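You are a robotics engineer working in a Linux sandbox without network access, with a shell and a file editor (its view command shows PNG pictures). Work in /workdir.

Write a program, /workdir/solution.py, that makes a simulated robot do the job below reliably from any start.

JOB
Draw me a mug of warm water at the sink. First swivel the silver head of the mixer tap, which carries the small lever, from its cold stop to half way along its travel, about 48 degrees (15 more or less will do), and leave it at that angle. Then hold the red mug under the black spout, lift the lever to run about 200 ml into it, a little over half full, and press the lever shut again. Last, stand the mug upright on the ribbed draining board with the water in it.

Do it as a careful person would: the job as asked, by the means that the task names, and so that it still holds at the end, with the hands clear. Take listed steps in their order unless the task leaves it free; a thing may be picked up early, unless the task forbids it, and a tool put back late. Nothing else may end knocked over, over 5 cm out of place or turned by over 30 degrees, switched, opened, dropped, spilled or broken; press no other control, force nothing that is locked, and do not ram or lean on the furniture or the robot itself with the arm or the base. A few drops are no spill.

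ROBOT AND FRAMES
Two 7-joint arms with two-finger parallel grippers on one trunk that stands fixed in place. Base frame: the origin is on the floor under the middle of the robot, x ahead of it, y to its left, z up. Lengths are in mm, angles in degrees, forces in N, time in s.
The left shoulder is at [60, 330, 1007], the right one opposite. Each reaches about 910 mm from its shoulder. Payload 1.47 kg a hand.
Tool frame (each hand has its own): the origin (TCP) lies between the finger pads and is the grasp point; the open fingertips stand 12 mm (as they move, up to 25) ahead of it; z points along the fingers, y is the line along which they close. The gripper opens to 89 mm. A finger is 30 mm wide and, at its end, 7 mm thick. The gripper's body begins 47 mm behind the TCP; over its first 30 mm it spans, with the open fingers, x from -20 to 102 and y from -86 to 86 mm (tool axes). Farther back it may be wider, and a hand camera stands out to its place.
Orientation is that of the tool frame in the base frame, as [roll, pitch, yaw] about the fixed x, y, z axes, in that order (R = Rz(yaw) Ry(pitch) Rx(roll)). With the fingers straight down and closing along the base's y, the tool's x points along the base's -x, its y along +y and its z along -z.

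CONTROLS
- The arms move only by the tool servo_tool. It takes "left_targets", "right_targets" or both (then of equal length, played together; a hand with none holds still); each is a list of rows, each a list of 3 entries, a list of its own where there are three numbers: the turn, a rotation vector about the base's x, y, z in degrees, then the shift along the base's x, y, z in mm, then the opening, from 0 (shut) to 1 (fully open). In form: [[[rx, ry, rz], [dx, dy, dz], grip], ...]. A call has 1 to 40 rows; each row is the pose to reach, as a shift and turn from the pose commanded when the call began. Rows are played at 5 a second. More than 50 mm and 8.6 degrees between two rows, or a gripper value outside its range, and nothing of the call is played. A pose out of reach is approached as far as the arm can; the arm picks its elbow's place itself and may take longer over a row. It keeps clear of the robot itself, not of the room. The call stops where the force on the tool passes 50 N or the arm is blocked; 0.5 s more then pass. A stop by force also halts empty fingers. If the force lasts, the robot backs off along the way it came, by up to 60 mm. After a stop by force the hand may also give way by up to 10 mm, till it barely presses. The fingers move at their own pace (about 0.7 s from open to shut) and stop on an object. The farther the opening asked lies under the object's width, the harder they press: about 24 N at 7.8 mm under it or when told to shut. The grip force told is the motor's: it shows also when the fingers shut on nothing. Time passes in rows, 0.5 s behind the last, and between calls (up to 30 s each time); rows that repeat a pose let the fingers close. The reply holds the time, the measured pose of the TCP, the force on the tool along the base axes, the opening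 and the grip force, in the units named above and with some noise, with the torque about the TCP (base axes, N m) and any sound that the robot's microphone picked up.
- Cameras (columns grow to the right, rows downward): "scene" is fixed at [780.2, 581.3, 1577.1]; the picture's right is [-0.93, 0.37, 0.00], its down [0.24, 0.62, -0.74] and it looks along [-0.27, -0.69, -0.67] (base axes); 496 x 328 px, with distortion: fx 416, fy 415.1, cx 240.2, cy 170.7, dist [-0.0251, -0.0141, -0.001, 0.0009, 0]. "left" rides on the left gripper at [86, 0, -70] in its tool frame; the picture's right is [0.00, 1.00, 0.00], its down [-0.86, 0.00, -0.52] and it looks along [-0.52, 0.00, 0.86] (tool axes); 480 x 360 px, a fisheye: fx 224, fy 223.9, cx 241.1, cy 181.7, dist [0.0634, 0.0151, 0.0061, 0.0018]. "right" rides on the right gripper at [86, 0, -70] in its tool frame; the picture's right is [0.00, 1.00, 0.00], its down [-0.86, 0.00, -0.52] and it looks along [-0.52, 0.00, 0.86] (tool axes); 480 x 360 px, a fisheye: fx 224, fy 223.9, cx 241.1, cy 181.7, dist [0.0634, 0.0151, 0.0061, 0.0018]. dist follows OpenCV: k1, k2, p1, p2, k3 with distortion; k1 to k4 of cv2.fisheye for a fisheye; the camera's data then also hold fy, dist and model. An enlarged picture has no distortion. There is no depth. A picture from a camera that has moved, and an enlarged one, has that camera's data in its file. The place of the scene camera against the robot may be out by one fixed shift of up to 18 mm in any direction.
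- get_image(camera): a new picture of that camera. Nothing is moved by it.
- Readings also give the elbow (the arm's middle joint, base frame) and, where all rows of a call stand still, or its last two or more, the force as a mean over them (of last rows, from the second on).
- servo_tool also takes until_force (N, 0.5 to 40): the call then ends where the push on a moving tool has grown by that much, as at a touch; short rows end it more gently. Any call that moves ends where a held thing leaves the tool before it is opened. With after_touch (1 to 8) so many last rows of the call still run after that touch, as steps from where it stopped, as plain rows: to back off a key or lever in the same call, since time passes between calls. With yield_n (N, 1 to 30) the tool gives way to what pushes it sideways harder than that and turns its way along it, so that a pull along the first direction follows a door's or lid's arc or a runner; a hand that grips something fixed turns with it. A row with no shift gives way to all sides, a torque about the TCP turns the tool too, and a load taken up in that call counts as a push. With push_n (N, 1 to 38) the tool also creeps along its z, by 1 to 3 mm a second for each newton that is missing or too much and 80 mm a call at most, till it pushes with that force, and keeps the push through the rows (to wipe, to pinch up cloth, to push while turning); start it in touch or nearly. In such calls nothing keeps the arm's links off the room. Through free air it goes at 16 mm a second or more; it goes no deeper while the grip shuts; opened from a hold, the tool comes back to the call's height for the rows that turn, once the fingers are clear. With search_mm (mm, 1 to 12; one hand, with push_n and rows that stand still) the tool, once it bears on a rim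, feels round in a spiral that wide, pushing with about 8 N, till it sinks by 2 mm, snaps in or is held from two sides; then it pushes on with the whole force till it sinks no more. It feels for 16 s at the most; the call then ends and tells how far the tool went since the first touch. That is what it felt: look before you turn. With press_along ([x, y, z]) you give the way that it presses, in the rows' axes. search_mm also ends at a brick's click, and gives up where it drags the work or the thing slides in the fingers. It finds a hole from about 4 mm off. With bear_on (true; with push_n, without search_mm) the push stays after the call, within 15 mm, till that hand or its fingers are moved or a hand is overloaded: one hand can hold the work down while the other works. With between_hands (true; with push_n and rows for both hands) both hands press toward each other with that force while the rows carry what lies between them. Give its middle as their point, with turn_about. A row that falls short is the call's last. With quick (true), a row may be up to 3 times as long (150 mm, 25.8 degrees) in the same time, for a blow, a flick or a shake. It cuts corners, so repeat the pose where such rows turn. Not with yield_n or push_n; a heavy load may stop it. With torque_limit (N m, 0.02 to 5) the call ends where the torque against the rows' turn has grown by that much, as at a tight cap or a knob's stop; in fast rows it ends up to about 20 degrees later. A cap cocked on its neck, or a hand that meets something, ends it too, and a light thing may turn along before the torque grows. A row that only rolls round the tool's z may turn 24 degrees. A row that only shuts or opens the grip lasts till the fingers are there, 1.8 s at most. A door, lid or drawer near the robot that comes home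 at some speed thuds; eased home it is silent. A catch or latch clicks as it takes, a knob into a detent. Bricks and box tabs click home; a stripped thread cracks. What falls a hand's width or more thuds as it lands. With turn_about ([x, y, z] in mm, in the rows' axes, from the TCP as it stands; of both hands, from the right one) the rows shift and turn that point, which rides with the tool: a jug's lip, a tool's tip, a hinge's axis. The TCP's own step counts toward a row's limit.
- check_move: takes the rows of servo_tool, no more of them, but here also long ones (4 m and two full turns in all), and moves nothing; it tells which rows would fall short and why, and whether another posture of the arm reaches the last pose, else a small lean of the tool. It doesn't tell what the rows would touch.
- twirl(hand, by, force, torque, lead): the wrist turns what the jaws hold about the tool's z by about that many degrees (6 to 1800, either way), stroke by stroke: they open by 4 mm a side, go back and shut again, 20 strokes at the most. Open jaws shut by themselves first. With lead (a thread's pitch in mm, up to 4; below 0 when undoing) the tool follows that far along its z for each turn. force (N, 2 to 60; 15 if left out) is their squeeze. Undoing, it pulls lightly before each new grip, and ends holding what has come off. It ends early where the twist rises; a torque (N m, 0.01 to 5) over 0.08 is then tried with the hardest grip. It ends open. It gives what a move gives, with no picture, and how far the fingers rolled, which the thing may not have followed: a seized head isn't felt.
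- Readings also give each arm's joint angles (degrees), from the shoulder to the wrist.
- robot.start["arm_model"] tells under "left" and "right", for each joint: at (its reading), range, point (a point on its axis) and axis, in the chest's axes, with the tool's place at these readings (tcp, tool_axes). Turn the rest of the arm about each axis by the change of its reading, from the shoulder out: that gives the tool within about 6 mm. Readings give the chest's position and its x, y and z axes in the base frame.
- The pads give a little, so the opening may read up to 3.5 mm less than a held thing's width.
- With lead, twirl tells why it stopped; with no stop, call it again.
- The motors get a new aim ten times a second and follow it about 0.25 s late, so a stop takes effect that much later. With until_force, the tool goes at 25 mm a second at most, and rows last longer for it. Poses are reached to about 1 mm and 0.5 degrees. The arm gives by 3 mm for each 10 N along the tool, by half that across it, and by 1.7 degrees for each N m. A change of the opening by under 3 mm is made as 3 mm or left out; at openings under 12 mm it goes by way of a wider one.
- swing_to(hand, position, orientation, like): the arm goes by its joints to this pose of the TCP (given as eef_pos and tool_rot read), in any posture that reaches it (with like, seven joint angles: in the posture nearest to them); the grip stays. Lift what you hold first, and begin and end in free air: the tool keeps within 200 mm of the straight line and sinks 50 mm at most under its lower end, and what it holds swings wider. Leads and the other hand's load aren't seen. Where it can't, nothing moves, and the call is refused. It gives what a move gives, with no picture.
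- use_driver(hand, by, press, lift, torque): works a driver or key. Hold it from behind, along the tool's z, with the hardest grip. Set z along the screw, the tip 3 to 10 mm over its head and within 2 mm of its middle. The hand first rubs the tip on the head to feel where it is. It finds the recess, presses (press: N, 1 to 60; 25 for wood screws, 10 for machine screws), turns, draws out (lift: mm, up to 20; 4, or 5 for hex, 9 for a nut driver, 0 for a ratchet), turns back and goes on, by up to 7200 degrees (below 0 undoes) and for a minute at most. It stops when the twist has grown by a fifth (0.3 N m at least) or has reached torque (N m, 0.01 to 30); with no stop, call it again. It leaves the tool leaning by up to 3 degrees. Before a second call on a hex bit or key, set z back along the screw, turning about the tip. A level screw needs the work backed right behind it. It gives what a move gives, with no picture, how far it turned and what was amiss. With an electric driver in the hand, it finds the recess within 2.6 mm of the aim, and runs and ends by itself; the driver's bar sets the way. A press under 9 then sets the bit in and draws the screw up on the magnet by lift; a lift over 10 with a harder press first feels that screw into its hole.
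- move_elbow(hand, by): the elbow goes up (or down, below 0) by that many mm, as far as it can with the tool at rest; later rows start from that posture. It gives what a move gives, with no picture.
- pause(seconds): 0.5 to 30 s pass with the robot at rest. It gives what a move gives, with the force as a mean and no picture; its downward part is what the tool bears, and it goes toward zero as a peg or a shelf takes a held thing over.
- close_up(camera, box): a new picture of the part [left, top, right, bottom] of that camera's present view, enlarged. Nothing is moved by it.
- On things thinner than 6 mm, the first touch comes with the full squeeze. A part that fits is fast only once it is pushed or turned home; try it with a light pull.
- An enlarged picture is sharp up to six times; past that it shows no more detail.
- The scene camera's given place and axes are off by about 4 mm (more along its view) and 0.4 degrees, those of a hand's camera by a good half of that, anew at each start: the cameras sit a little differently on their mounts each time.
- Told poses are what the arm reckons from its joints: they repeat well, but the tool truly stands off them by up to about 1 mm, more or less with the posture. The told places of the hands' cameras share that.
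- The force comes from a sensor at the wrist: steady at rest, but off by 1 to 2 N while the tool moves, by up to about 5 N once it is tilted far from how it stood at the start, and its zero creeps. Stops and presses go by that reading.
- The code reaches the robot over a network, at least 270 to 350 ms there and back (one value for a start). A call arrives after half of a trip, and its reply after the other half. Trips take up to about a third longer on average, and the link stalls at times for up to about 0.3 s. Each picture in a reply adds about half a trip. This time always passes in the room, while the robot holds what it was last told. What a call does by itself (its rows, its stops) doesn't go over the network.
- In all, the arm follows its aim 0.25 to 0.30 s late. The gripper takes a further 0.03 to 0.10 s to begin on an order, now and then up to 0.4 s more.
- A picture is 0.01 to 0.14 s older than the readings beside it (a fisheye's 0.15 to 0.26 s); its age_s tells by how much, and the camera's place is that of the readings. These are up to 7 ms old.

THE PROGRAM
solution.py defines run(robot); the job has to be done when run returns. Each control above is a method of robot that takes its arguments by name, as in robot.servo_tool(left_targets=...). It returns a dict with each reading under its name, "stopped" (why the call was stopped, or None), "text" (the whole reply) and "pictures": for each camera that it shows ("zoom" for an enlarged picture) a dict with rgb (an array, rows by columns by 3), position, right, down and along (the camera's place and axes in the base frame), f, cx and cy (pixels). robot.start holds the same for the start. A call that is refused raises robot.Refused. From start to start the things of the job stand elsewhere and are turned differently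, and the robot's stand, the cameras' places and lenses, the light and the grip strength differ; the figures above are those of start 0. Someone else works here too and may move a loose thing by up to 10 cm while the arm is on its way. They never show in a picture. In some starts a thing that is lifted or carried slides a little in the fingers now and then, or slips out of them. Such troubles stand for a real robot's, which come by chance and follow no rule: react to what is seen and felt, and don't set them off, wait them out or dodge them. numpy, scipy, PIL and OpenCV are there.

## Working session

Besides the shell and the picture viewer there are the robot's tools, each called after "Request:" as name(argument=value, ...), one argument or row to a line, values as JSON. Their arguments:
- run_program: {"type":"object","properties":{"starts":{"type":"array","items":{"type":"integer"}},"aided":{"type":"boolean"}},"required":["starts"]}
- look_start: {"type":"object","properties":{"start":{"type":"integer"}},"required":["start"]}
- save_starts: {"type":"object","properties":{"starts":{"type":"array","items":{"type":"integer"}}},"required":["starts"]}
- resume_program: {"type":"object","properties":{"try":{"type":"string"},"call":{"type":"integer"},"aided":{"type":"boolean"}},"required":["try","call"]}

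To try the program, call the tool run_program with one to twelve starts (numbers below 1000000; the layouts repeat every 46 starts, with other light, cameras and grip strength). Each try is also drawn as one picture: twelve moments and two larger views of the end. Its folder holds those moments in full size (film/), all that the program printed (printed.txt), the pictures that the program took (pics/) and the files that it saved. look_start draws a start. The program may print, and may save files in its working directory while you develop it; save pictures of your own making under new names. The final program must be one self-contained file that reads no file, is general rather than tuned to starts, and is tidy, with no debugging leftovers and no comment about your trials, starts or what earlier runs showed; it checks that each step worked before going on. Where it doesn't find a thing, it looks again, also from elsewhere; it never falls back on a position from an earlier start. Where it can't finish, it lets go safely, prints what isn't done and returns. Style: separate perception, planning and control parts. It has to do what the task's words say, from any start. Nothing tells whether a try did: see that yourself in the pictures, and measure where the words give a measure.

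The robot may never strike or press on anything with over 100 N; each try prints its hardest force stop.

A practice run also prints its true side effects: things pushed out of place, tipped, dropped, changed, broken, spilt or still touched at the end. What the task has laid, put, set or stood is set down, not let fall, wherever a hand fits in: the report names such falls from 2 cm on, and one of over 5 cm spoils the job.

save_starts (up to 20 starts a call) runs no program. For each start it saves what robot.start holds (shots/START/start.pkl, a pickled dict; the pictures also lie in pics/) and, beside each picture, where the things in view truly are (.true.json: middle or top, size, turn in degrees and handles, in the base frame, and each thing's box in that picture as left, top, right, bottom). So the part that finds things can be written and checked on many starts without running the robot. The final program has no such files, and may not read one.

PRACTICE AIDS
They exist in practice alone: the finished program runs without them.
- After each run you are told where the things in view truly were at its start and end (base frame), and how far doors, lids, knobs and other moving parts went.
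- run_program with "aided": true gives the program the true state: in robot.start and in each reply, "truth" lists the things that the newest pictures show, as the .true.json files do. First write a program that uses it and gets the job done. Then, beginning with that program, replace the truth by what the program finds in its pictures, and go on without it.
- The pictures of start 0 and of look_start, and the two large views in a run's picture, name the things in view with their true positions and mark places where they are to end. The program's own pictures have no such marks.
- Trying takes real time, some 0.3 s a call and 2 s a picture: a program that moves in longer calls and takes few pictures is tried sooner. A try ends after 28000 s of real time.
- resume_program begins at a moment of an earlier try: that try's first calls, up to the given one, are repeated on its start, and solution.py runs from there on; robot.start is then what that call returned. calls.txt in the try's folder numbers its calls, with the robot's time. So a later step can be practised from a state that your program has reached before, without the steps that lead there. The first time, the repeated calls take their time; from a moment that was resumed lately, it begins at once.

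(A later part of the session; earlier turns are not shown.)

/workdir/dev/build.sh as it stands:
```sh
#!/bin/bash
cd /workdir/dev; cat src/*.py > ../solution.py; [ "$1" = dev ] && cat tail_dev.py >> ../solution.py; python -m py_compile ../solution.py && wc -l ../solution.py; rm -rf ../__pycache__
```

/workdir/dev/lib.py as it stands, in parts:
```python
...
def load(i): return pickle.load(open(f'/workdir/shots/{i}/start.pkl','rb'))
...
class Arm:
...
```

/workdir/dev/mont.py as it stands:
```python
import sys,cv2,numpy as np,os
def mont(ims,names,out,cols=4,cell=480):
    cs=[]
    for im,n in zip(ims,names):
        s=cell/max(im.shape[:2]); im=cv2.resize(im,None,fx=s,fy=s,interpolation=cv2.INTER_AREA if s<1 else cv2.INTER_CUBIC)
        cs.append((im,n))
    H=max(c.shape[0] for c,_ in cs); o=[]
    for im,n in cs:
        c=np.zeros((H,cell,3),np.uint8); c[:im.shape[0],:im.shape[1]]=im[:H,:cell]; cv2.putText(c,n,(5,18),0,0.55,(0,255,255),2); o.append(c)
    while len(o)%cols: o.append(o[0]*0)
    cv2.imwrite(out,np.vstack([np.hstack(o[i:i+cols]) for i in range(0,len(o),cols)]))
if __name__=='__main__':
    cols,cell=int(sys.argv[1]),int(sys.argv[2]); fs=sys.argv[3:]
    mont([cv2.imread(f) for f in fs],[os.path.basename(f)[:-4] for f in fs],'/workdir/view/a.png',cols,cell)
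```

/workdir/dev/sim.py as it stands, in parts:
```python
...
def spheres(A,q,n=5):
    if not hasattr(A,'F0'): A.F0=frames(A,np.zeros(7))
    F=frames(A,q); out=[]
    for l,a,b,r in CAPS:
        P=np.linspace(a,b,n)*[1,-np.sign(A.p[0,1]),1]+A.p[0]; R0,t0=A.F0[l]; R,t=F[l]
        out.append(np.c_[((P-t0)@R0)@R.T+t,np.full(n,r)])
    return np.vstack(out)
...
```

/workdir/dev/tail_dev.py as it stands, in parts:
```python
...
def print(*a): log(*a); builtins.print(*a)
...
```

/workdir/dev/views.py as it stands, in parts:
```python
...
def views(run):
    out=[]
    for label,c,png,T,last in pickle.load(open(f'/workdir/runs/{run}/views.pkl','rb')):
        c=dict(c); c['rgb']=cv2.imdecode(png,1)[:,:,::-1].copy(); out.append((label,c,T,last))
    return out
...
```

```bash
cd /workdir/dev; ./build.sh; cat sim.py | head -120; cat views.py; cat tp.py
```

```text
1076 ../solution.py
from lib import *
np.set_printoptions(suppress=True,linewidth=200,precision=1)
def follow(A,q,p1,R1,lam=0.003,L=200,n=None,W=None,null=None):
    q=np.array(q,float); p0,R0,_,_=A.fk(q); w=Rot.from_matrix(R1@R0.T).as_rotvec()
    n=n or int(max(np.linalg.norm(p1-p0)/8,np.degrees(np.linalg.norm(w))/2,2)); Q=[]
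    for i in range(1,n+1):
        p=p0+(p1-p0)*i/n; R=rv(w*i/n)@R0
        q,e=A.ik(p,R,q,n=10,margin=0); Q.append(q)
    return np.array(Q),e
# capsules in the zero posture, relative to the shoulder: (link index, a, b, radius)
CAPS=[(1,(0,-10,0),(0,75,0),45),(1,(0,80,0),(0,80,120),42),(1,(0,80,120),(0,0,130),42),(2,(0,0,130),(0,0,270),44),(2,(0,0,270),(52,0,293),44),
      (3,(52,0,293),(52,-72,293),43),(3,(52,-72,293),(-25,-72,385),41),(3,(-25,-72,385),(-25,0,385),41),(3,(-25,0,385),(-25,0,490),42),
      (4,(-25,0,490),(-25,-65,570),36),(4,(-25,-65,570),(-25,-70,635),38),
      (5,(-25,-40,635),(-25,10,635),40),(5,(-25,0,635),(-101,0,635),40),(5,(-101,0,625),(-101,0,732),44)]
def frames(A,q):
    R=np.eye(3);t=np.zeros(3);F=[]
    for i in range(7):
        p=R@A.p[i]+t; a=R@A.ax[i]; Q=rv(a*np.radians(q[i]-A.at[i])); R=Q@R; t=Q@(t-p)+p; F.append((R,t))
    return F
def spheres(A,q,n=5):
    if not hasattr(A,'F0'): A.F0=frames(A,np.zeros(7))
    F=frames(A,q); out=[]
    for l,a,b,r in CAPS:
        P=np.linspace(a,b,n)*[1,-np.sign(A.p[0,1]),1]+A.p[0]; R0,t0=A.F0[l]; R,t=F[l]
        out.append(np.c_[((P-t0)@R0)@R.T+t,np.full(n,r)])
    return np.vstack(out)
HAND=[(0,0,-150,39),(0,0,-120,38),(0,18,-90,33),(0,-18,-90,33),(0,26,-68,26),(0,-26,-68,26),(0,0,-68,26),(90,0,-79,19),(60,0,-103,9),(-43,10,-98,25),(-43,-10,-98,25)]
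def hand_spheres(p,R,gap=89):
    S=list(HAND); y=gap/2; z=12+13*(1-(gap/89)**2)
    for s in(1,-1): S+=[(0,s*(y+4),z-12,13),(0,s*(y+7),z-35,14),(0,s*(45+32*gap/89),-45-18*gap/89,11)]
    S=np.array(S,float); return np.c_[S[:,:3]@R.T+p,S[:,3]]

def world(K):
    S=[]; c=K+[35,-2,0]; o=K+[-158,-101,0]; u=(o-c)/np.linalg.norm(o-c); r=108.5
    for z in np.arange(995,1130,10): S.append([*c[:2],z,11])
    for z in np.arange(992,1130,10): S.append([*o[:2],z,13])
    for t in np.linspace(0,np.pi,30): p=c+u*r*(1-np.cos(t)); S.append([*p[:2],1120+r*np.sin(t),11])
    return np.array(S)
def dist(S,T): return (np.linalg.norm(S[:,None,:3]-T[None,:,:3],axis=2)-S[:,None,3]-T[None,:,3]).min()
def body(A,q,gap=89):
    p,R,_,_=A.fk(q); return np.vstack([spheres(A,q),hand_spheres(p,R,gap)])
def report(A,Q,K,gap=89,other=None):
    W=world(K); r=np.full(5,999.)
    for q in Q[::2].tolist()+[Q[-1]]:
        S=body(A,np.array(q),gap); d=S[:,:3]-K
        m=(d[:,0]-S[:,3]<-250)&(d[:,0]+S[:,3]>-450)&(d[:,1]+S[:,3]>20)&(d[:,1]-S[:,3]<350)
        r=np.minimum(r,[dist(S,W),(d[:,1]-S[:,3]+460).min(),(S[m,2]-S[m,3]-955).min() if m.any() else 999,(S[:,2]-S[:,3]-860).min(),dist(S,other) if other is not None else 999])
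    return 'spout %4d wall %4d mugs %4d top %4d other %4d'%tuple(r)
import pickle,cv2,numpy as np,sys,glob
from mont import mont
def views(run):
    out=[]
    for label,c,png,T,last in pickle.load(open(f'/workdir/runs/{run}/views.pkl','rb')):
        c=dict(c); c['rgb']=cv2.imdecode(png,1)[:,:,::-1].copy(); out.append((label,c,T,last))
    return out
if __name__=='__main__':
    cols,cell=int(sys.argv[1]),int(sys.argv[2]); runs=sys.argv[3].split(','); labels=sys.argv[4:]
    ims=[];names=[]
    for r in runs:
      for g in sorted(glob.glob('/workdir/runs/'+r+'*')):
        g=g.split('/')[-1]; V=views(g)
        for l in labels:
            for v in V:
                if v[0]==l: ims.append(v[1]['rgb'][:,:,::-1]); names.append(g[4:].replace('start','')+' '+l)
    mont(ims,names,'/workdir/view/a.png',cols,cell)
import importlib.util,sys,glob,time
src=''.join(open(f).read() for f in sorted(glob.glob('/workdir/dev/src/*.py')))
open('/workdir/dev/sol_build.py','w').write(src)
from sol_build import *
import sol_build as S
from views import views
from mont import mont
np.set_printoptions(suppress=True,linewidth=200,precision=2)
def draw(c,pts,col=(0,255,0),s=2):
    im=cv2.resize(c['rgb'][:,:,::-1],None,fx=s,fy=s,interpolation=cv2.INTER_CUBIC)
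    for u,v in raw(c).project(pts): cv2.circle(im,(int((u+.5)*s),int((v+.5)*s)),1,col,-1)
    return im

def raw(c): return View(c,Pose(np.zeros(3),np.eye(3)),np.zeros(3))
def side_of(c,last): return min(('left','right'),key=lambda h:np.linalg.norm(np.array(last[h+'_eef_pos'])-c['position']))
def mk(c,last,E=None):
    h=side_of(c,last)
    return View(c,Pose(np.array(last[h+'_eef_pos']),Rotation.from_euler('xyz',last[h+'_tool_rot'],degrees=True).as_matrix()),E[h] if E else np.zeros(3))
def true_mug(T):
    m=T['mug']; M=np.array(m['centre'])-19*heading(float(m['yaw'])); M[2]=m['foot_top_z'][1]; return M,m['yaw']
```

Request:
run_program(
  starts=[46,47,48,49,50,51,52,53,54,55,56,57],
  aided=false,
)

```text
start 46: the program ran to its end; ended at 125 s after 71 calls; force stops 0; side effects: none; picture: runs/019_start46/film.png
truly, at the start (base frame, mm): tap heat knob middle [847.0, -60.0, 926.0], turned to -0.0 degrees (shut 0.0, open 95.0); mug middle [494.0, 131.0, 907.0], turned 57.0 degrees; draining board top [515.0, 135.0, 860.0], turned -90.0 degrees
truly, at the end (base frame, mm): tap heat knob middle [847.0, -60.0, 926.0], turned to 48.3 degrees (shut 0.0, open 95.0); mug middle [530.0, 102.0, 907.0], turned 52.0 degrees; draining board top [515.0, 135.0, 860.0], turned -90.0 degrees; small burner cap middle [555.0, 449.0, 864.0], turned -90.0 degrees; pan support middle [555.0, 449.0, 862.0], turned -90.0 degrees; pot lid middle [810.0, 449.0, 995.0], turned -90.0 degrees
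truly, parts that move: tap heat knob turns from 0 (shut) to 95 (open) degrees: -0 at the start, -0 to 49.5 on the way, 48.3 at the end; tap spout turns from -100 (shut) to 60 (open) degrees: 0 at the start, 0 to 0 on the way, 0 at the end; tap lever turns from 0 (shut) to 30 (open) degrees: 0 at the start, 0 to 7.6 on the way, -0 at the end; dish spray trigger turns from 0 (shut) to 20 (open) degrees: -0 at the start, -0 to -0 on the way, -0 at the end; hand soap pump slides from 0 (shut) to 11 (open) mm: -0 at the start, -0 to -0 on the way, -0 at the end; oven knob turns from 0 (shut) to 240 (open) degrees: 0 at the start, 0 to 0 on the way, 0 at the end
The head stands 49 degrees from its cold stop.
The mug stands on the draining board with 204 ml in it.

start 47: the program ran to its end; ended at 151 s after 89 calls; force stops 0; side effects: none; picture: runs/019_start47/film.png
truly, at the start (base frame, mm): tap heat knob middle [747.0, -61.0, 926.0], turned to -0.0 degrees (shut 0.0, open 95.0); mug middle [426.0, 245.0, 907.0], turned 169.0 degrees; draining board top [415.0, 135.0, 860.0], turned -90.0 degrees; tap spout middle [693.0, -114.0, 1106.0], turned to 0.0 degrees (shut -100.0, open 60.0); sponge middle [583.0, 86.0, 880.0]; sponge cloth middle [581.0, 76.0, 865.0], its own corners [[525.0, 167.0, 862.0], [519.0, -12.0, 862.0], [527.0, -11.0, 866.0], [533.0, 168.0, 866.0]], 53% lying open
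truly, at the end (base frame, mm): tap heat knob middle [747.0, -61.0, 926.0], turned to 50.0 degrees (shut 0.0, open 95.0); mug middle [427.0, 192.0, 907.0], turned 55.0 degrees; draining board top [415.0, 135.0, 860.0], turned -90.0 degrees; pot lid middle [710.0, 449.0, 995.0], turned -90.0 degrees; small burner cap middle [455.0, 449.0, 864.0], turned -90.0 degrees; glass cooker lid middle [854.0, 599.0, 1171.0], turned to 90.0 degrees (shut 0.0, open 91.0); pan support middle [455.0, 449.0, 862.0], turned -90.0 degrees; belly pot middle [710.0, 449.0, 927.0], turned -138.0 degrees; tap spout middle [693.0, -114.0, 1106.0], turned to 0.0 degrees (shut -100.0, open 60.0)
truly, parts that move: tap heat knob turns from 0 (shut) to 95 (open) degrees: -0 at the start, -0 to 51.4 on the way, 50 at the end; tap spout turns from -100 (shut) to 60 (open) degrees: 0 at the start, 0 to 0 on the way, 0 at the end; glass cooker lid turns from 0 (shut) to 91 (open) degrees: 90 at the start, 90 to 90 on the way, 90 at the end; tap lever turns from 0 (shut) to 30 (open) degrees: 0 at the start, 0 to 7.1 on the way, 0 at the end; dish spray trigger turns from 0 (shut) to 20 (open) degrees: -0 at the start, -0 to -0 on the way, -0 at the end; hand soap pump slides from 0 (shut) to 11 (open) mm: -0 at the start, -0 to -0 on the way, -0 at the end; oven knob turns from 0 (shut) to 240 (open) degrees: 0 at the start, 0 to 0 on the way, 0 at the end; back right ring knob turns from 0 (shut) to 160 (open) degrees: 0 at the start, 0 to 0 on the way, 0 at the end
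The head stands 50 degrees from its cold stop.
The mug stands on the draining board with 198 ml in it.

start 48: the program ran to its end; ended at 151 s after 87 calls; force stops 0; side effects: none; picture: runs/019_start48/film.png
truly, at the start (base frame, mm): tap heat knob middle [747.0, -60.0, 926.0], turned to -0.0 degrees (shut 0.0, open 95.0); mug middle [397.0, 134.0, 907.0], turned 107.0 degrees; draining board top [415.0, 135.0, 860.0], turned -90.0 degrees; tap spout middle [693.0, -114.0, 1106.0], turned to 0.0 degrees (shut -100.0, open 60.0); sponge middle [583.0, 86.0, 880.0]; sponge cloth middle [581.0, 76.0, 865.0], its own corners [[525.0, 167.0, 862.0], [519.0, -12.0, 862.0], [527.0, -10.0, 866.0], [533.0, 168.0, 866.0]], 53% lying open
truly, at the end (base frame, mm): tap heat knob middle [747.0, -60.0, 926.0], turned to 48.8 degrees (shut 0.0, open 95.0); mug middle [428.0, 196.0, 907.0], turned 56.0 degrees; draining board top [415.0, 135.0, 860.0], turned -90.0 degrees; pot lid middle [710.0, 449.0, 995.0], turned -90.0 degrees; small burner cap middle [455.0, 449.0, 864.0], turned -90.0 degrees; glass cooker lid middle [854.0, 599.0, 1171.0], turned to 90.0 degrees (shut 0.0, open 91.0); pan support middle [455.0, 449.0, 862.0], turned -90.0 degrees; belly pot middle [710.0, 449.0, 927.0], turned -138.0 degrees; tap spout middle [693.0, -114.0, 1106.0], turned to 0.0 degrees (shut -100.0, open 60.0)
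truly, parts that move: tap heat knob turns from 0 (shut) to 95 (open) degrees: -0 at the start, -0 to 50.2 on the way, 48.8 at the end; tap spout turns from -100 (shut) to 60 (open) degrees: 0 at the start, 0 to 0 on the way, 0 at the end; glass cooker lid turns from 0 (shut) to 91 (open) degrees: 90 at the start, 90 to 90 on the way, 90 at the end; tap lever turns from 0 (shut) to 30 (open) degrees: 0 at the start, 0 to 7.5 on the way, -0 at the end; dish spray trigger turns from 0 (shut) to 20 (open) degrees: -0 at the start, -0 to -0 on the way, -0 at the end; hand soap pump slides from 0 (shut) to 11 (open) mm: -0 at the start, -0 to -0 on the way, -0 at the end; oven knob turns from 0 (shut) to 240 (open) degrees: 0 at the start, 0 to 0 on the way, 0 at the end
The head stands 49 degrees from its cold stop.
The mug stands on the draining board with 194 ml in it.

start 49: the program ran to its end; ended at 160 s after 93 calls; force stops 0; side effects: none; picture: runs/019_start49/film.png
truly, at the start (base frame, mm): tap heat knob middle [697.0, -11.0, 926.0], turned to -0.0 degrees (shut 0.0, open 95.0); mug middle [294.0, 171.0, 907.0], turned -6.0 degrees; draining board top [365.0, 185.0, 860.0], turned -90.0 degrees; tap spout middle [643.0, -64.0, 1106.0], turned to 0.0 degrees (shut -100.0, open 60.0); sponge middle [533.0, 136.0, 880.0]; sponge cloth middle [531.0, 126.0, 865.0], its own corners [[475.0, 217.0, 862.0], [469.0, 38.0, 862.0], [477.0, 39.0, 866.0], [483.0, 218.0, 866.0]], 53% lying open; tap lever middle [699.0, -53.0, 961.0], turned to 0.0 degrees (shut 0.0, open 30.0); small burner cap middle [405.0, 499.0, 864.0], turned -90.0 degrees; pan support middle [405.0, 499.0, 862.0], turned -90.0 degrees; pot lid middle [660.0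, 499.0, 995.0], turned -90.0 degrees; dish spray trigger middle [779.0, -150.0, 1027.0], turned to -0.0 degrees (shut 0.0, open 20.0); oven knob middle [237.0, 425.0, 790.0], turned to 0.0 degrees (shut 0.0, open 240.0); belly pot middle [660.0, 499.0, 927.0], turned -138.0 degrees; tablespoon middle [800.0, 169.0, 961.0], turned 2.0 degrees
truly, at the end (base frame, mm): tap heat knob middle [697.0, -11.0, 926.0], turned to 49.4 degrees (shut 0.0, open 95.0); mug middle [376.0, 229.0, 907.0], turned 60.0 degrees; draining board top [365.0, 185.0, 860.0], turned -90.0 degrees; pot lid middle [660.0, 499.0, 995.0], turned -90.0 degrees; glass cooker lid middle [804.0, 649.0, 1171.0], turned to 90.0 degrees (shut 0.0, open 91.0); belly pot middle [660.0, 499.0, 927.0], turned -138.0 degrees; small burner cap middle [405.0, 499.0, 864.0], turned -90.0 degrees; pan support middle [405.0, 499.0, 862.0], turned -90.0 degrees; tap spout middle [643.0, -64.0, 1106.0], turned to 0.0 degrees (shut -100.0, open 60.0); pan support middle [660.0, 499.0, 862.0], turned -90.0 degrees
truly, parts that move: tap heat knob turns from 0 (shut) to 95 (open) degrees: -0 at the start, -0 to 50.7 on the way, 49.4 at the end; tap spout turns from -100 (shut) to 60 (open) degrees: 0 at the start, 0 to 0 on the way, 0 at the end; tap lever turns from 0 (shut) to 30 (open) degrees: 0 at the start, 0 to 7.2 on the way, -0 at the end; dish spray trigger turns from 0 (shut) to 20 (open) degrees: -0 at the start, -0 to -0 on the way, -0 at the end; oven knob turns from 0 (shut) to 240 (open) degrees: 0 at the start, 0 to 0 on the way, 0 at the end; glass cooker lid turns from 0 (shut) to 91 (open) degrees: 90 at the start, 90 to 90 on the way, 90 at the end; hand soap pump slides from 0 (shut)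 to 11 (open) mm: -0 at the start, -0 to -0 on the way, -0 at the end
The head stands 50 degrees from its cold stop.
The mug stands on the draining board with 200 ml in it.

start 50: the program ran to its end; ended at 189 s after 114 calls; force stops 0; side effects: none; picture: runs/019_start50/film.png
truly, at the start (base frame, mm): tap heat knob middle [747.0, -61.0, 926.0], turned to -0.0 degrees (shut 0.0, open 95.0); mug middle [376.0, 13.0, 907.0], turned -70.0 degrees; draining board top [415.0, 135.0, 860.0], turned -90.0 degrees; tap spout middle [693.0, -114.0, 1106.0], turned to 0.0 degrees (shut -100.0, open 60.0); sponge middle [583.0, 86.0, 880.0]; sponge cloth middle [581.0, 76.0, 865.0], its own corners [[525.0, 167.0, 862.0], [519.0, -12.0, 862.0], [527.0, -11.0, 866.0], [533.0, 168.0, 866.0]], 53% lying open; small burner cap middle [455.0, 449.0, 864.0], turned -90.0 degrees; pan support middle [455.0, 449.0, 862.0], turned -90.0 degrees
truly, at the end (base frame, mm): tap heat knob middle [747.0, -61.0, 926.0], turned to 49.8 degrees (shut 0.0, open 95.0); mug middle [427.0, 194.0, 907.0], turned 55.0 degrees; draining board top [415.0, 135.0, 860.0], turned -90.0 degrees; pot lid middle [710.0, 449.0, 995.0], turned -90.0 degrees; small burner cap middle [455.0, 449.0, 864.0], turned -90.0 degrees; glass cooker lid middle [854.0, 599.0, 1171.0], turned to 90.0 degrees (shut 0.0, open 91.0); pan support middle [455.0, 449.0, 862.0], turned -90.0 degrees; belly pot middle [710.0, 449.0, 927.0], turned -138.0 degrees; tap spout middle [693.0, -114.0, 1106.0], turned to 0.0 degrees (shut -100.0, open 60.0)
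truly, parts that move: tap heat knob turns from 0 (shut) to 95 (open) degrees: -0 at the start, -0 to 51.5 on the way, 49.8 at the end; tap spout turns from -100 (shut) to 60 (open) degrees: 0 at the start, 0 to 0 on the way, 0 at the end; glass cooker lid turns from 0 (shut) to 91 (open) degrees: 90 at the start, 90 to 90 on the way, 90 at the end; tap lever turns from 0 (shut) to 30 (open) degrees: 0 at the start, 0 to 7.4 on the way, 0 at the end; dish spray trigger turns from 0 (shut) to 20 (open) degrees: -0 at the start, -0 to -0 on the way, -0 at the end; hand soap pump slides from 0 (shut) to 11 (open) mm: -0 at the start, -0 to -0 on the way, -0 at the end; oven knob turns from 0 (shut) to 240 (open) degrees: 0 at the start, 0 to 0 on the way, 0 at the end
The head stands 50 degrees from its cold stop.
Trying again: the mug has slid in the fingers.
The mug stands on the draining board with 194 ml in it.

start 51: the program ran to its end; ended at 169 s after 101 calls; force stops 0; side effects: none; picture: runs/019_start51/film.png
truly, at the start (base frame, mm): tap heat knob middle [747.0, -11.0, 926.0], turned to -0.0 degrees (shut 0.0, open 95.0); mug middle [408.0, 265.0, 907.0], turned -34.0 degrees; draining board top [415.0, 185.0, 860.0], turned -90.0 degrees; tap spout middle [693.0, -64.0, 1106.0], turned to 0.0 degrees (shut -100.0, open 60.0); sponge middle [583.0, 136.0, 880.0]; sponge cloth middle [581.0, 126.0, 865.0], its own corners [[525.0, 217.0, 862.0], [519.0, 38.0, 862.0], [527.0, 39.0, 866.0], [533.0, 218.0, 866.0]], 53% lying open
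truly, at the end (base frame, mm): tap heat knob middle [747.0, -11.0, 926.0], turned to 49.8 degrees (shut 0.0, open 95.0); mug middle [428.0, 198.0, 907.0], turned 52.0 degrees; draining board top [415.0, 185.0, 860.0], turned -90.0 degrees; pot lid middle [710.0, 499.0, 995.0], turned -90.0 degrees; small burner cap middle [455.0, 499.0, 864.0], turned -90.0 degrees; pan support middle [455.0, 499.0, 862.0], turned -90.0 degrees; belly pot middle [710.0, 499.0, 927.0], turned -138.0 degrees; glass cooker lid middle [854.0, 649.0, 1171.0], turned to 90.0 degrees (shut 0.0, open 91.0); tap spout middle [693.0, -64.0, 1106.0], turned to 0.0 degrees (shut -100.0, open 60.0)
truly, parts that move: tap heat knob turns from 0 (shut) to 95 (open) degrees: -0 at the start, -0 to 50.7 on the way, 49.8 at the end; tap spout turns from -100 (shut) to 60 (open) degrees: 0 at the start, 0 to 0 on the way, 0 at the end; tap lever turns from 0 (shut) to 30 (open) degrees: 0 at the start, 0 to 7.2 on the way, -0 at the end; dish spray trigger turns from 0 (shut) to 20 (open) degrees: -0 at the start, -0 to -0 on the way, -0 at the end; hand soap pump slides from 0 (shut) to 11 (open) mm: -0 at the start, -0 to -0 on the way, -0 at the end; oven knob turns from 0 (shut) to 240 (open) degrees: 0 at the start, 0 to 0 on the way, 0 at the end; glass cooker lid turns from 0 (shut) to 91 (open) degrees: 90 at the start, 90 to 90 on the way, 90 at the end
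The head stands 50 degrees from its cold stop.
Trying again: the mug has moved.
The mug stands on the draining board with 200 ml in it.

start 52: the program ran to its end; ended at 155 s after 87 calls; force stops 0; side effects: none; picture: runs/019_start52/film.png
truly, at the start (base frame, mm): tap heat knob middle [847.0, -61.0, 926.0], turned to -0.0 degrees (shut 0.0, open 95.0); mug middle [438.0, 189.0, 907.0], turned -100.0 degrees; draining board top [515.0, 135.0, 860.0], turned -90.0 degrees; tap spout middle [793.0, -114.0, 1106.0], turned to 0.0 degrees (shut -100.0, open 60.0)
truly, at the end (base frame, mm): tap heat knob middle [847.0, -61.0, 926.0], turned to 48.2 degrees (shut 0.0, open 95.0); mug middle [532.0, 100.0, 907.0], turned 42.0 degrees; draining board top [515.0, 135.0, 860.0], turned -90.0 degrees; small burner cap middle [555.0, 449.0, 864.0], turned -90.0 degrees; pan support middle [555.0, 449.0, 862.0], turned -90.0 degrees; pot lid middle [810.0, 449.0, 995.0], turned -90.0 degrees
truly, parts that move: tap heat knob turns from 0 (shut) to 95 (open) degrees: -0 at the start, -0 to 49.5 on the way, 48.2 at the end; tap spout turns from -100 (shut) to 60 (open) degrees: 0 at the start, 0 to 0 on the way, 0 at the end; tap lever turns from 0 (shut) to 30 (open) degrees: 0 at the start, 0 to 7.8 on the way, 0 at the end; dish spray trigger turns from 0 (shut) to 20 (open) degrees: -0 at the start, -0 to -0 on the way, -0 at the end; hand soap pump slides from 0 (shut) to 11 (open) mm: -0 at the start, -0 to -0 on the way, -0 at the end; oven knob turns from 0 (shut) to 240 (open) degrees: 0 at the start, 0 to 0 on the way, 0 at the end; back right ring knob turns from 0 (shut) to 160 (open) degrees: 0 at the start, 0 to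 0 on the way, 0 at the end
The head stands 49 degrees from its cold stop.
The mug stands on the draining board with 202 ml in it.

start 53: the program ran to its end; ended at 205 s after 116 calls; force stops 0; side effects: none; picture: runs/019_start53/film.png
truly, at the start (base frame, mm): tap heat knob middle [747.0, -111.0, 926.0], turned to -0.0 degrees (shut 0.0, open 95.0); mug middle [384.0, 66.0, 907.0], turned -169.0 degrees; draining board top [415.0, 85.0, 860.0], turned -90.0 degrees; tap spout middle [693.0, -164.0, 1106.0], turned to 0.0 degrees (shut -100.0, open 60.0); sponge middle [583.0, 36.0, 880.0]; sponge cloth middle [581.0, 26.0, 865.0], its own corners [[525.0, 117.0, 862.0], [519.0, -62.0, 862.0], [527.0, -61.0, 866.0], [533.0, 118.0, 866.0]], 53% lying open; small burner cap middle [455.0, 399.0, 864.0], turned -90.0 degrees; pan support middle [455.0, 399.0, 862.0], turned -90.0 degrees; oven knob middle [287.0, 325.0, 790.0], turned to 0.0 degrees (shut 0.0, open 240.0)
truly, at the end (base frame, mm): tap heat knob middle [747.0, -111.0, 926.0], turned to 49.1 degrees (shut 0.0, open 95.0); mug middle [427.0, 158.0, 907.0], turned 60.0 degrees; draining board top [415.0, 85.0, 860.0], turned -90.0 degrees; pot lid middle [710.0, 399.0, 995.0], turned -90.0 degrees; glass cooker lid middle [854.0, 549.0, 1171.0], turned to 90.0 degrees (shut 0.0, open 91.0); tap spout middle [693.0, -164.0, 1106.0], turned to 0.0 degrees (shut -100.0, open 60.0); small burner cap middle [455.0, 399.0, 864.0], turned -90.0 degrees; pan support middle [455.0, 399.0, 862.0], turned -90.0 degrees; belly pot middle [710.0, 399.0, 927.0], turned -138.0 degrees; large burner cap middle [455.0, 709.0, 864.0], turned -90.0 degrees; pan support middle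 [455.0, 709.0, 862.0], turned -90.0 degrees
truly, parts that move: tap heat knob turns from 0 (shut) to 95 (open) degrees: -0 at the start, -0 to 50.4 on the way, 49.1 at the end; tap spout turns from -100 (shut) to 60 (open) degrees: 0 at the start, 0 to 0 on the way, 0 at the end; oven knob turns from 0 (shut) to 240 (open) degrees: 0 at the start, 0 to 0 on the way, 0 at the end; glass cooker lid turns from 0 (shut) to 91 (open) degrees: 90 at the start, 90 to 90 on the way, 90 at the end; tap lever turns from 0 (shut) to 30 (open) degrees: 0 at the start, 0 to 7.3 on the way, -0 at the end; dish spray trigger turns from 0 (shut) to 20 (open) degrees: -0 at the start, -0 to -0 on the way, -0 at the end; hand soap pump slides from 0 (shut) to 11 (open) mm: -0 at the start, -0 to -0 on the way, -0 at the end
The head stands 49 degrees from its cold stop.
Trying again: the mug has slid in the fingers.
The mug stands on the draining board with 198 ml in it.

start 54: the program ran to its end; ended at 159 s after 87 calls; force stops 0; side effects: none; picture: runs/019_start54/film.png
truly, at the start (base frame, mm): tap heat knob middle [797.0, -11.0, 926.0], turned to -0.0 degrees (shut 0.0, open 95.0); mug middle [469.0, 244.0, 907.0], turned -138.0 degrees; draining board top [465.0, 185.0, 860.0], turned -90.0 degrees; tap spout middle [743.0, -64.0, 1106.0], turned to 0.0 degrees (shut -100.0, open 60.0); sponge middle [633.0, 136.0, 880.0]; sponge cloth middle [631.0, 126.0, 865.0], its own corners [[575.0, 217.0, 862.0], [569.0, 38.0, 862.0], [577.0, 39.0, 866.0], [583.0, 218.0, 866.0]], 53% lying open
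truly, at the end (base frame, mm): tap heat knob middle [797.0, -11.0, 926.0], turned to 48.4 degrees (shut 0.0, open 95.0); mug middle [481.0, 149.0, 907.0], turned 47.0 degrees; draining board top [465.0, 185.0, 860.0], turned -90.0 degrees; small burner cap middle [505.0, 499.0, 864.0], turned -90.0 degrees; pot lid middle [760.0, 499.0, 995.0], turned -90.0 degrees; pan support middle [505.0, 499.0, 862.0], turned -90.0 degrees; belly pot middle [760.0, 499.0, 927.0], turned -138.0 degrees
truly, parts that move: tap heat knob turns from 0 (shut) to 95 (open) degrees: -0 at the start, -0 to 49.4 on the way, 48.4 at the end; tap spout turns from -100 (shut) to 60 (open) degrees: 0 at the start, 0 to 0 on the way, 0 at the end; tap lever turns from 0 (shut) to 30 (open) degrees: 0 at the start, 0 to 7.8 on the way, 0 at the end; dish spray trigger turns from 0 (shut) to 20 (open) degrees: -0 at the start, -0 to -0 on the way, -0 at the end; hand soap pump slides from 0 (shut) to 11 (open) mm: -0 at the start, -0 to -0 on the way, -0 at the end; oven knob turns from 0 (shut) to 240 (open) degrees: 0 at the start, 0 to 0 on the way, 0 at the end
The head stands 49 degrees from its cold stop.
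The mug stands on the draining board with 206 ml in it.

start 55: the program ran to its end; ended at 208 s after 118 calls; force stops 0; side effects: none; picture: runs/019_start55/film.png
truly, at the start (base frame, mm): tap heat knob middle [747.0, -111.0, 926.0], turned to -0.0 degrees (shut 0.0, open 95.0); mug middle [424.0, -45.0, 907.0], turned 37.0 degrees; draining board top [415.0, 85.0, 860.0], turned -90.0 degrees; sponge middle [583.0, 36.0, 880.0]; sponge cloth middle [581.0, 26.0, 865.0], its own corners [[525.0, 117.0, 862.0], [519.0, -62.0, 862.0], [527.0, -61.0, 866.0], [533.0, 118.0, 866.0]], 53% lying open; tap spout middle [693.0, -164.0, 1106.0], turned to 0.0 degrees (shut -100.0, open 60.0); small burner cap middle [455.0, 399.0, 864.0], turned -90.0 degrees; pan support middle [455.0, 399.0, 862.0], turned -90.0 degrees
truly, at the end (base frame, mm): tap heat knob middle [747.0, -111.0, 926.0], turned to 48.8 degrees (shut 0.0, open 95.0); mug middle [428.0, 158.0, 907.0], turned 53.0 degrees; draining board top [415.0, 85.0, 860.0], turned -90.0 degrees; pot lid middle [710.0, 399.0, 995.0], turned -90.0 degrees; glass cooker lid middle [854.0, 549.0, 1171.0], turned to 90.0 degrees (shut 0.0, open 91.0); tap spout middle [693.0, -164.0, 1106.0], turned to 0.0 degrees (shut -100.0, open 60.0); small burner cap middle [455.0, 399.0, 864.0], turned -90.0 degrees; pan support middle [455.0, 399.0, 862.0], turned -90.0 degrees; belly pot middle [710.0, 399.0, 927.0], turned -138.0 degrees; large burner cap middle [455.0, 709.0, 864.0], turned -90.0 degrees; pan support middle [455.0, 709.0, 862.0], turned -90.0 degrees
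truly, parts that move: tap heat knob turns from 0 (shut) to 95 (open) degrees: -0 at the start, -0 to 50.3 on the way, 48.8 at the end; tap spout turns from -100 (shut) to 60 (open) degrees: 0 at the start, 0 to 0 on the way, 0 at the end; glass cooker lid turns from 0 (shut) to 91 (open) degrees: 90 at the start, 90 to 90 on the way, 90 at the end; tap lever turns from 0 (shut) to 30 (open) degrees: 0 at the start, 0 to 7.2 on the way, -0 at the end; dish spray trigger turns from 0 (shut) to 20 (open) degrees: -0 at the start, -0 to -0 on the way, -0 at the end; hand soap pump slides from 0 (shut) to 11 (open) mm: -0 at the start, -0 to -0 on the way, -0 at the end; oven knob turns from 0 (shut) to 240 (open) degrees: 0 at the start, 0 to 0 on the way, 0 at the end
The head stands 49 degrees from its cold stop.
Trying again: the mug has slid in the fingers.
The mug stands on the draining board with 194 ml in it.

start 56: the program ran to its end; ended at 121 s after 73 calls; force stops 0; side effects: none; picture: runs/019_start56/film.png
truly, at the start (base frame, mm): tap heat knob middle [797.0, -11.0, 926.0], turned to -0.0 degrees (shut 0.0, open 95.0); mug middle [408.0, 144.0, 907.0], turned 74.0 degrees; draining board top [465.0, 185.0, 860.0], turned -90.0 degrees; tap spout middle [743.0, -64.0, 1106.0], turned to 0.0 degrees (shut -100.0, open 60.0)
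truly, at the end (base frame, mm): tap heat knob middle [797.0, -11.0, 926.0], turned to 49.2 degrees (shut 0.0, open 95.0); mug middle [473.0, 158.0, 907.0], turned 74.0 degrees; draining board top [465.0, 185.0, 860.0], turned -90.0 degrees; small burner cap middle [505.0, 499.0, 864.0], turned -90.0 degrees; pot lid middle [760.0, 499.0, 995.0], turned -90.0 degrees; pan support middle [505.0, 499.0, 862.0], turned -90.0 degrees; belly pot middle [760.0, 499.0, 927.0], turned -138.0 degrees
truly, parts that move: tap heat knob turns from 0 (shut) to 95 (open) degrees: -0 at the start, -0 to 50.2 on the way, 49.2 at the end; tap spout turns from -100 (shut) to 60 (open) degrees: 0 at the start, 0 to 0 on the way, 0 at the end; tap lever turns from 0 (shut) to 30 (open) degrees: 0 at the start, 0 to 7.7 on the way, -0 at the end; dish spray trigger turns from 0 (shut) to 20 (open) degrees: -0 at the start, -0 to -0 on the way, -0 at the end; hand soap pump slides from 0 (shut) to 11 (open) mm: -0 at the start, -0 to -0 on the way, -0 at the end; oven knob turns from 0 (shut) to 240 (open) degrees: 0 at the start, 0 to 0 on the way, 0 at the end
The head stands 49 degrees from its cold stop.
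The mug stands on the draining board with 200 ml in it.

start 57: the program ran to its end; ended at 154 s after 87 calls; force stops 0; side effects: none; picture: runs/019_start57/film.png
truly, at the start (base frame, mm): tap heat knob middle [747.0, -61.0, 926.0], turned to -0.0 degrees (shut 0.0, open 95.0); mug middle [411.0, 165.0, 907.0], turned -125.0 degrees; draining board top [415.0, 135.0, 860.0], turned -90.0 degrees; tap spout middle [693.0, -114.0, 1106.0], turned to 0.0 degrees (shut -100.0, open 60.0); sponge middle [583.0, 86.0, 880.0]; sponge cloth middle [581.0, 76.0, 865.0], its own corners [[525.0, 167.0, 862.0], [519.0, -12.0, 862.0], [527.0, -11.0, 866.0], [533.0, 168.0, 866.0]], 53% lying open; tap lever middle [749.0, -104.0, 961.0], turned to 0.0 degrees (shut 0.0, open 30.0)
truly, at the end (base frame, mm): tap heat knob middle [747.0, -61.0, 926.0], turned to 48.2 degrees (shut 0.0, open 95.0); mug middle [430.0, 193.0, 907.0], turned 54.0 degrees; draining board top [415.0, 135.0, 860.0], turned -90.0 degrees; pot lid middle [710.0, 449.0, 995.0], turned -90.0 degrees; small burner cap middle [455.0, 449.0, 864.0], turned -90.0 degrees; glass cooker lid middle [854.0, 599.0, 1171.0], turned to 90.0 degrees (shut 0.0, open 91.0); pan support middle [455.0, 449.0, 862.0], turned -90.0 degrees; belly pot middle [710.0, 449.0, 927.0], turned -138.0 degrees; tap spout middle [693.0, -114.0, 1106.0], turned to 0.0 degrees (shut -100.0, open 60.0)
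truly, parts that move: tap heat knob turns from 0 (shut) to 95 (open) degrees: -0 at the start, -0 to 49.6 on the way, 48.2 at the end; tap spout turns from -100 (shut) to 60 (open) degrees: 0 at the start, 0 to 0 on the way, 0 at the end; tap lever turns from 0 (shut) to 30 (open) degrees: 0 at the start, 0 to 7.5 on the way, -0 at the end; glass cooker lid turns from 0 (shut) to 91 (open) degrees: 90 at the start, 90 to 90 on the way, 90 at the end; dish spray trigger turns from 0 (shut) to 20 (open) degrees: -0 at the start, -0 to -0 on the way, -0 at the end; hand soap pump slides from 0 (shut) to 11 (open) mm: -0 at the start, -0 to -0 on the way, -0 at the end; oven knob turns from 0 (shut) to 240 (open) degrees: 0 at the start, 0 to 0 on the way, 0 at the end
The head stands 49 degrees from its cold stop.
The mug stands on the draining board with 202 ml in it.
```

View /workdir/runs/019_start53/film.png

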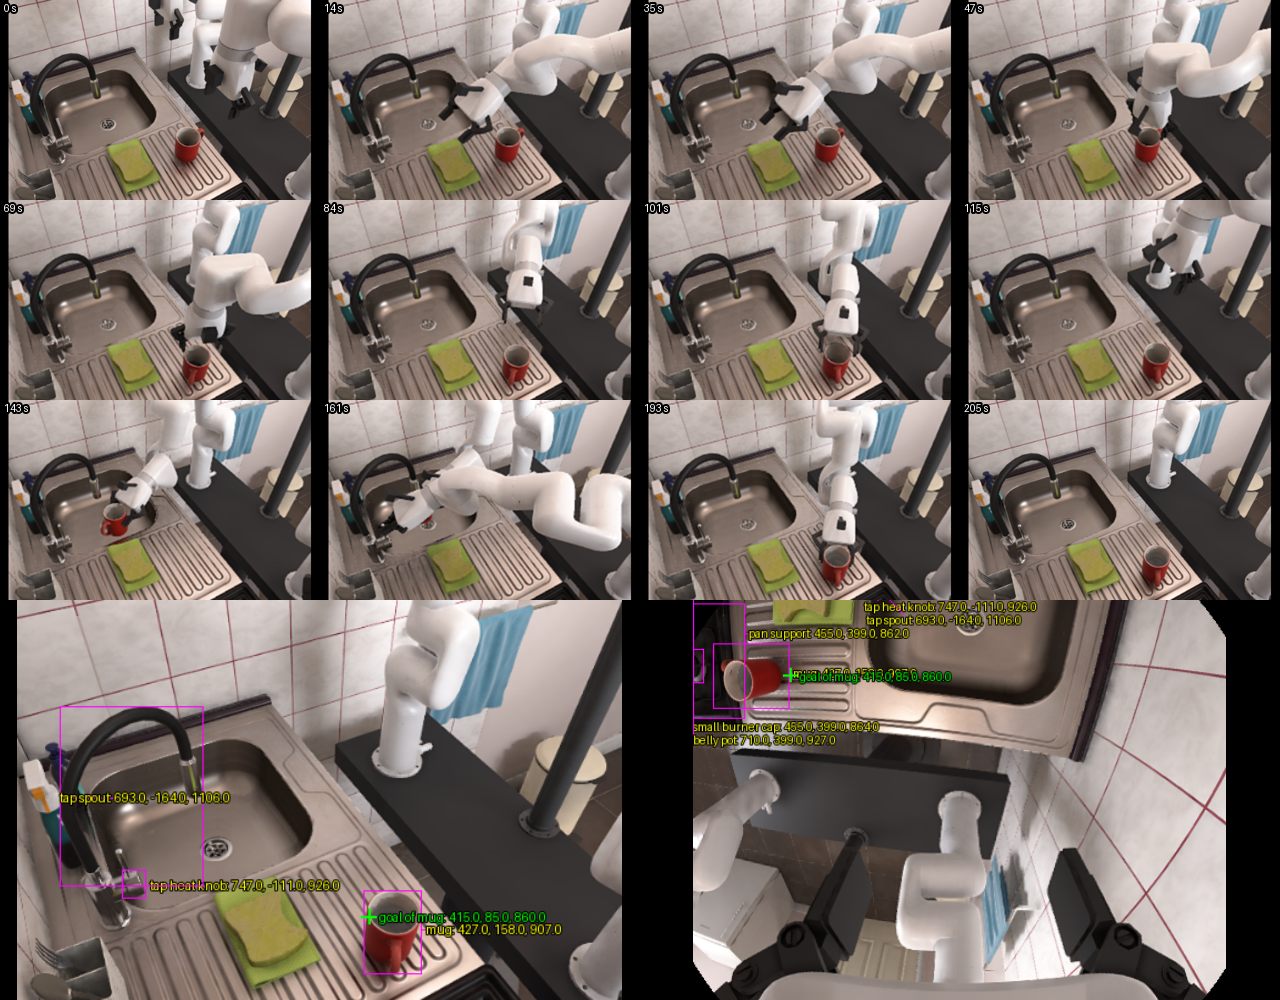

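```bash
cd /workdir; cp solution.py dev/solution_019.py; cp -r dev/src dev/src_019; ls runs/019_start53 runs/019_start53/film | head -50
```

```text
runs/019_start53:
calls.txt
film
film.png
pics
printed.txt
solution.py

runs/019_start53/film:
00_0s.png
01_14s.png
02_35s.png
03_47s.png
04_69s.png
05_84s.png
06_101s.png
07_115s.png
08_143s.png
09_161s.png
10_193s.png
11_205s.png
```

```bash
cd /workdir/dev; cat > t_ly0.py <<'E'
from tp import *
ims=[];names=[]
for s in range(6,12):
    V=views(f'018_start{s}')
    for l,c,T,last in V[-6:]:
        if l.endswith('rz') : ims.append(c['rgb'][:,:,::-1]); names.append(f'{s} {l}')
    print(s,[v[0] for v in V[-6:]],T['mug'],T['tap heat knob']['pivot'])
mont(ims,names,'/workdir/view/a.png',6,250)
E
python t_ly0.py; grep -h "draining board" ../shots/0/pics/*scene*.true.json | head -0; python - <<'E'
import json,glob
f=glob.glob('/workdir/shots/0/**/*scene*.true.json',recursive=True)[0]
d=json.load(open(f)); 
for t in (d if isinstance(d,list) else d.get('things',d)):
    if 'board' in str(t)[:60] or 'sink' in str(t)[:60]: print(t)
E
```

```text
6 ['48r', '49rz', '51r', '52rz', '54r', '55rz'] {'name': 'mug', 'centre': [585.0, -311.0, 757.0], 'size': [116.0, 78.0, 95.0], 'yaw': -171.0, 'tilt': 89, 'foot_top_z': [702.0, 812.0], 'handles': [[535.0, -327.0, 742.0]]} [858.0, -61.0, 926.0]
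7 ['41r', '42rz', '44r', '45rz', '47r', '48rz'] {'name': 'mug', 'centre': [518.0, -394.0, 758.0], 'size': [116.0, 78.0, 95.0], 'yaw': -119.0, 'tilt': 89, 'foot_top_z': [705.0, 811.0], 'handles': [[499.0, -443.0, 745.0]]} [758.0, -111.0, 926.0]
8 ['41r', '42rz', '44r', '45rz', '47r', '48rz'] {'name': 'mug', 'centre': [690.0, -195.0, 754.0], 'size': [116.0, 78.0, 95.0], 'yaw': 22.0, 'tilt': 89, 'foot_top_z': [693.0, 815.0], 'handles': [[738.0, -185.0, 730.0]]} [808.0, -11.0, 926.0]
9 ['49r', '50rz', '52r', '53rz', '55r', '56rz'] {'name': 'mug', 'centre': [657.0, -306.0, 754.0], 'size': [116.0, 78.0, 95.0], 'yaw': 12.0, 'tilt': 89, 'foot_top_z': [693.0, 815.0], 'handles': [[705.0, -303.0, 730.0]]} [758.0, -111.0, 926.0]
10 ['25r', '26rz', '28r', '29rz', '31r', '32rz'] {'name': 'mug', 'centre': [513.0, -103.0, 778.0], 'size': [116.0, 78.0, 95.0], 'yaw': -174.0, 'tilt': 83, 'foot_top_z': [705.0, 851.0], 'handles': [[473.0, -100.0, 814.0]]} [808.0, -11.0, 926.0]
11 ['48r', '49rz', '51r', '52rz', '54r', '55rz'] {'name': 'mug', 'centre': [658.0, -250.0, 754.0], 'size': [116.0, 78.0, 95.0], 'yaw': 15.0, 'tilt': 89, 'foot_top_z': [693.0, 815.0], 'handles': [[706.0, -245.0, 730.0]]} [758.0, -61.0, 926.0]
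{'name': 'draining board', 'top': [515.0, 135.0, 860.0], 'size': [260.0, 170.0], 'yaw': -90.0}
```

View /workdir/view/a.png

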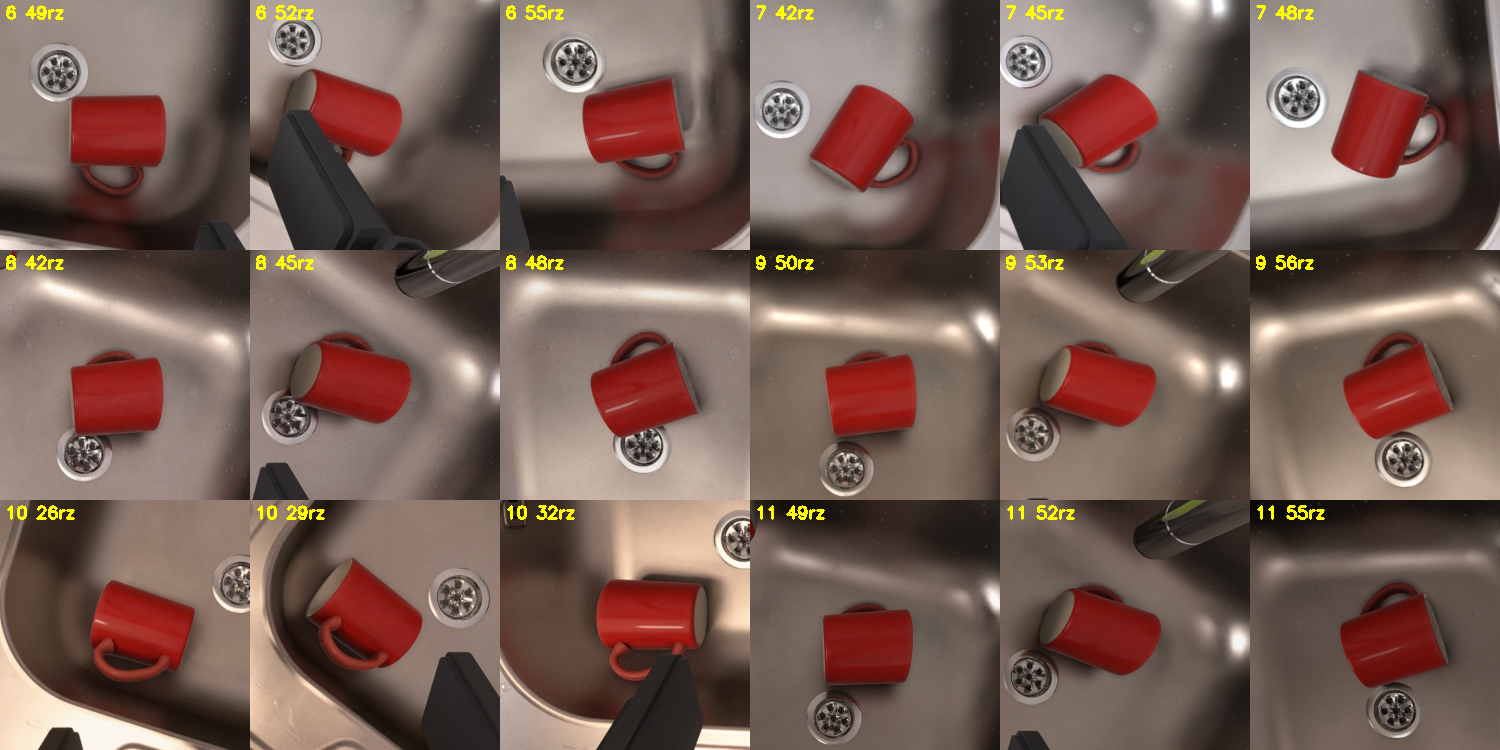

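```bash
cd /workdir/dev; sed -n 1,200p lib.py | grep -n "def \|class " ; sed -n 1,25p plansim3.py; cat > t_blk.py <<'E'
from sim import *
st=load(0); A=Arm(st,'right')
for Ky,q in((-11,[47,-22,-3,169,10,-36,-7]),(-61,[39,-32,-10,157,-8,4,7]),(-61,[32,-22,-2,160,7,-22,-6]),(-61,[38,-24,-4,164,11,-29,-10]),(-61,[36,-20,-4,161,5,-29,-5])):
    S=spheres(A,np.array(q,float)); i=(S[:,1]-S[:,3]).argmin(); j=(S[:,2]-S[:,3]).argmin()
    print(q,'rightmost',S[i],(S[i,1]-S[i,3]).round(),i//5)
E
python t_blk.py; for s in 3 4 5; do grep -m1 "drop row" ../runs/018_start$s/log.txt; python -c "
from views import *
print(views('018_start$s')[-1][2]['tap heat knob']['pivot'])"; done
```

```text
3:def load(i): return pickle.load(open(f'/workdir/shots/{i}/start.pkl','rb'))
4:def truth(i):
10:def rv(v): return Rot.from_rotvec(v).as_matrix()
11:def tool_R(az,tilt,roll=0):
16:class Arm:
17:    def __init__(s,st,hand):
22:    def fk(s,q):
30:    def ik(s,p,R,q0,n=80,margin=3):
41:def cam_from_json(fn):
43:def project(c,P):
56:def ray(c,uv):
68:def tri(obs):
from sim import *
import sys
X=np.array([1.,0,0]); Z=np.array([0,0,1.])
def rep(A,Q,K,gap,other=None):
    W=world(K); r=np.full(5,999.)
    for q in Q[::max(1,len(Q)//12)].tolist()+[Q[-1]]:
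        S=body(A,np.array(q),gap); d=S[:,:3]-K
        m=(d[:,0]-S[:,3]<-255)&(d[:,0]+S[:,3]>-450)&(d[:,1]+S[:,3]>20)&(d[:,1]-S[:,3]<350)
        r=np.minimum(r,[dist(S,W),(d[:,1]-S[:,3]+460).min(),(S[m,2]-S[m,3]-955).min() if m.any() else 999,(S[:,2]-S[:,3]-860).min(),dist(S,other) if other is not None else 999])
    return r
def plane(p,s=-330): return np.degrees(np.arctan2(p[1]-s,p[0]-60))
res={}
seed=eval(sys.argv[1])
seen=set()
for i in range(46):
    st=load(i); T=truth(i); K=np.array(T['tap heat knob']['pivot']); A={'L':Arm(st,'left'),'R':Arm(st,'right')}
    key=(K[0],round(K[1]/50))
    q={'L':np.array(st['left_joint angles']),'R':np.array(st['right_joint angles'])}
    def go(h,name,p,R,seed=None,gap=89):
        o='L' if h=='R' else 'R'; p=np.array(p,float)
        if seed is None: Q,e=follow(A[h],q[h],p,R)
        else: q1,e=A[h].ik(p,R,seed,150); Q=np.linspace(q[h],q1,25)[1:]
        q[h]=Q[-1]; res.setdefault(h+' '+name,[]).append(np.r_[rep(A[h],Q,K,gap,body(A[o],q[o])),e,q[h]])
    go('R','park',[370,-290,1300],tool_R(8,90,180),[8,-15,0,75,0,120,0])
    go('L','s1',[520,280,1230],tool_R(-20,20,180),[-5,-10,0,130,0,-10,0])
[47, -22, -3, 169, 10, -36, -7] rightmost [  70.7 -428.  1297.1   43. ] -471.0 5
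[39, -32, -10, 157, -8, 4, 7] rightmost [  15.7 -468.9 1276.5   43. ] -512.0 5
[32, -22, -2, 160, 7, -22, -6] rightmost [  45.5 -426.1 1297.6   43. ] -469.0 5
[38, -24, -4, 164, 11, -29, -10] rightmost [  46.9 -436.1 1294.2   43. ] -479.0 5
[36, -20, -4, 161, 5, -29, -5] rightmost [  59.5 -423.7 1298.7   43. ] -467.0 5
drop row 10 of 20 [-238.9   15.3   42.9]
[708.0, -11.0, 926.0]
drop row 11 of 20 [-222.7    4.9   43.3]
[758.0, -61.0, 926.0]
drop row 11 of 18 [-210.2  -33.5   33. ]
[758.0, -11.0, 926.0]
```

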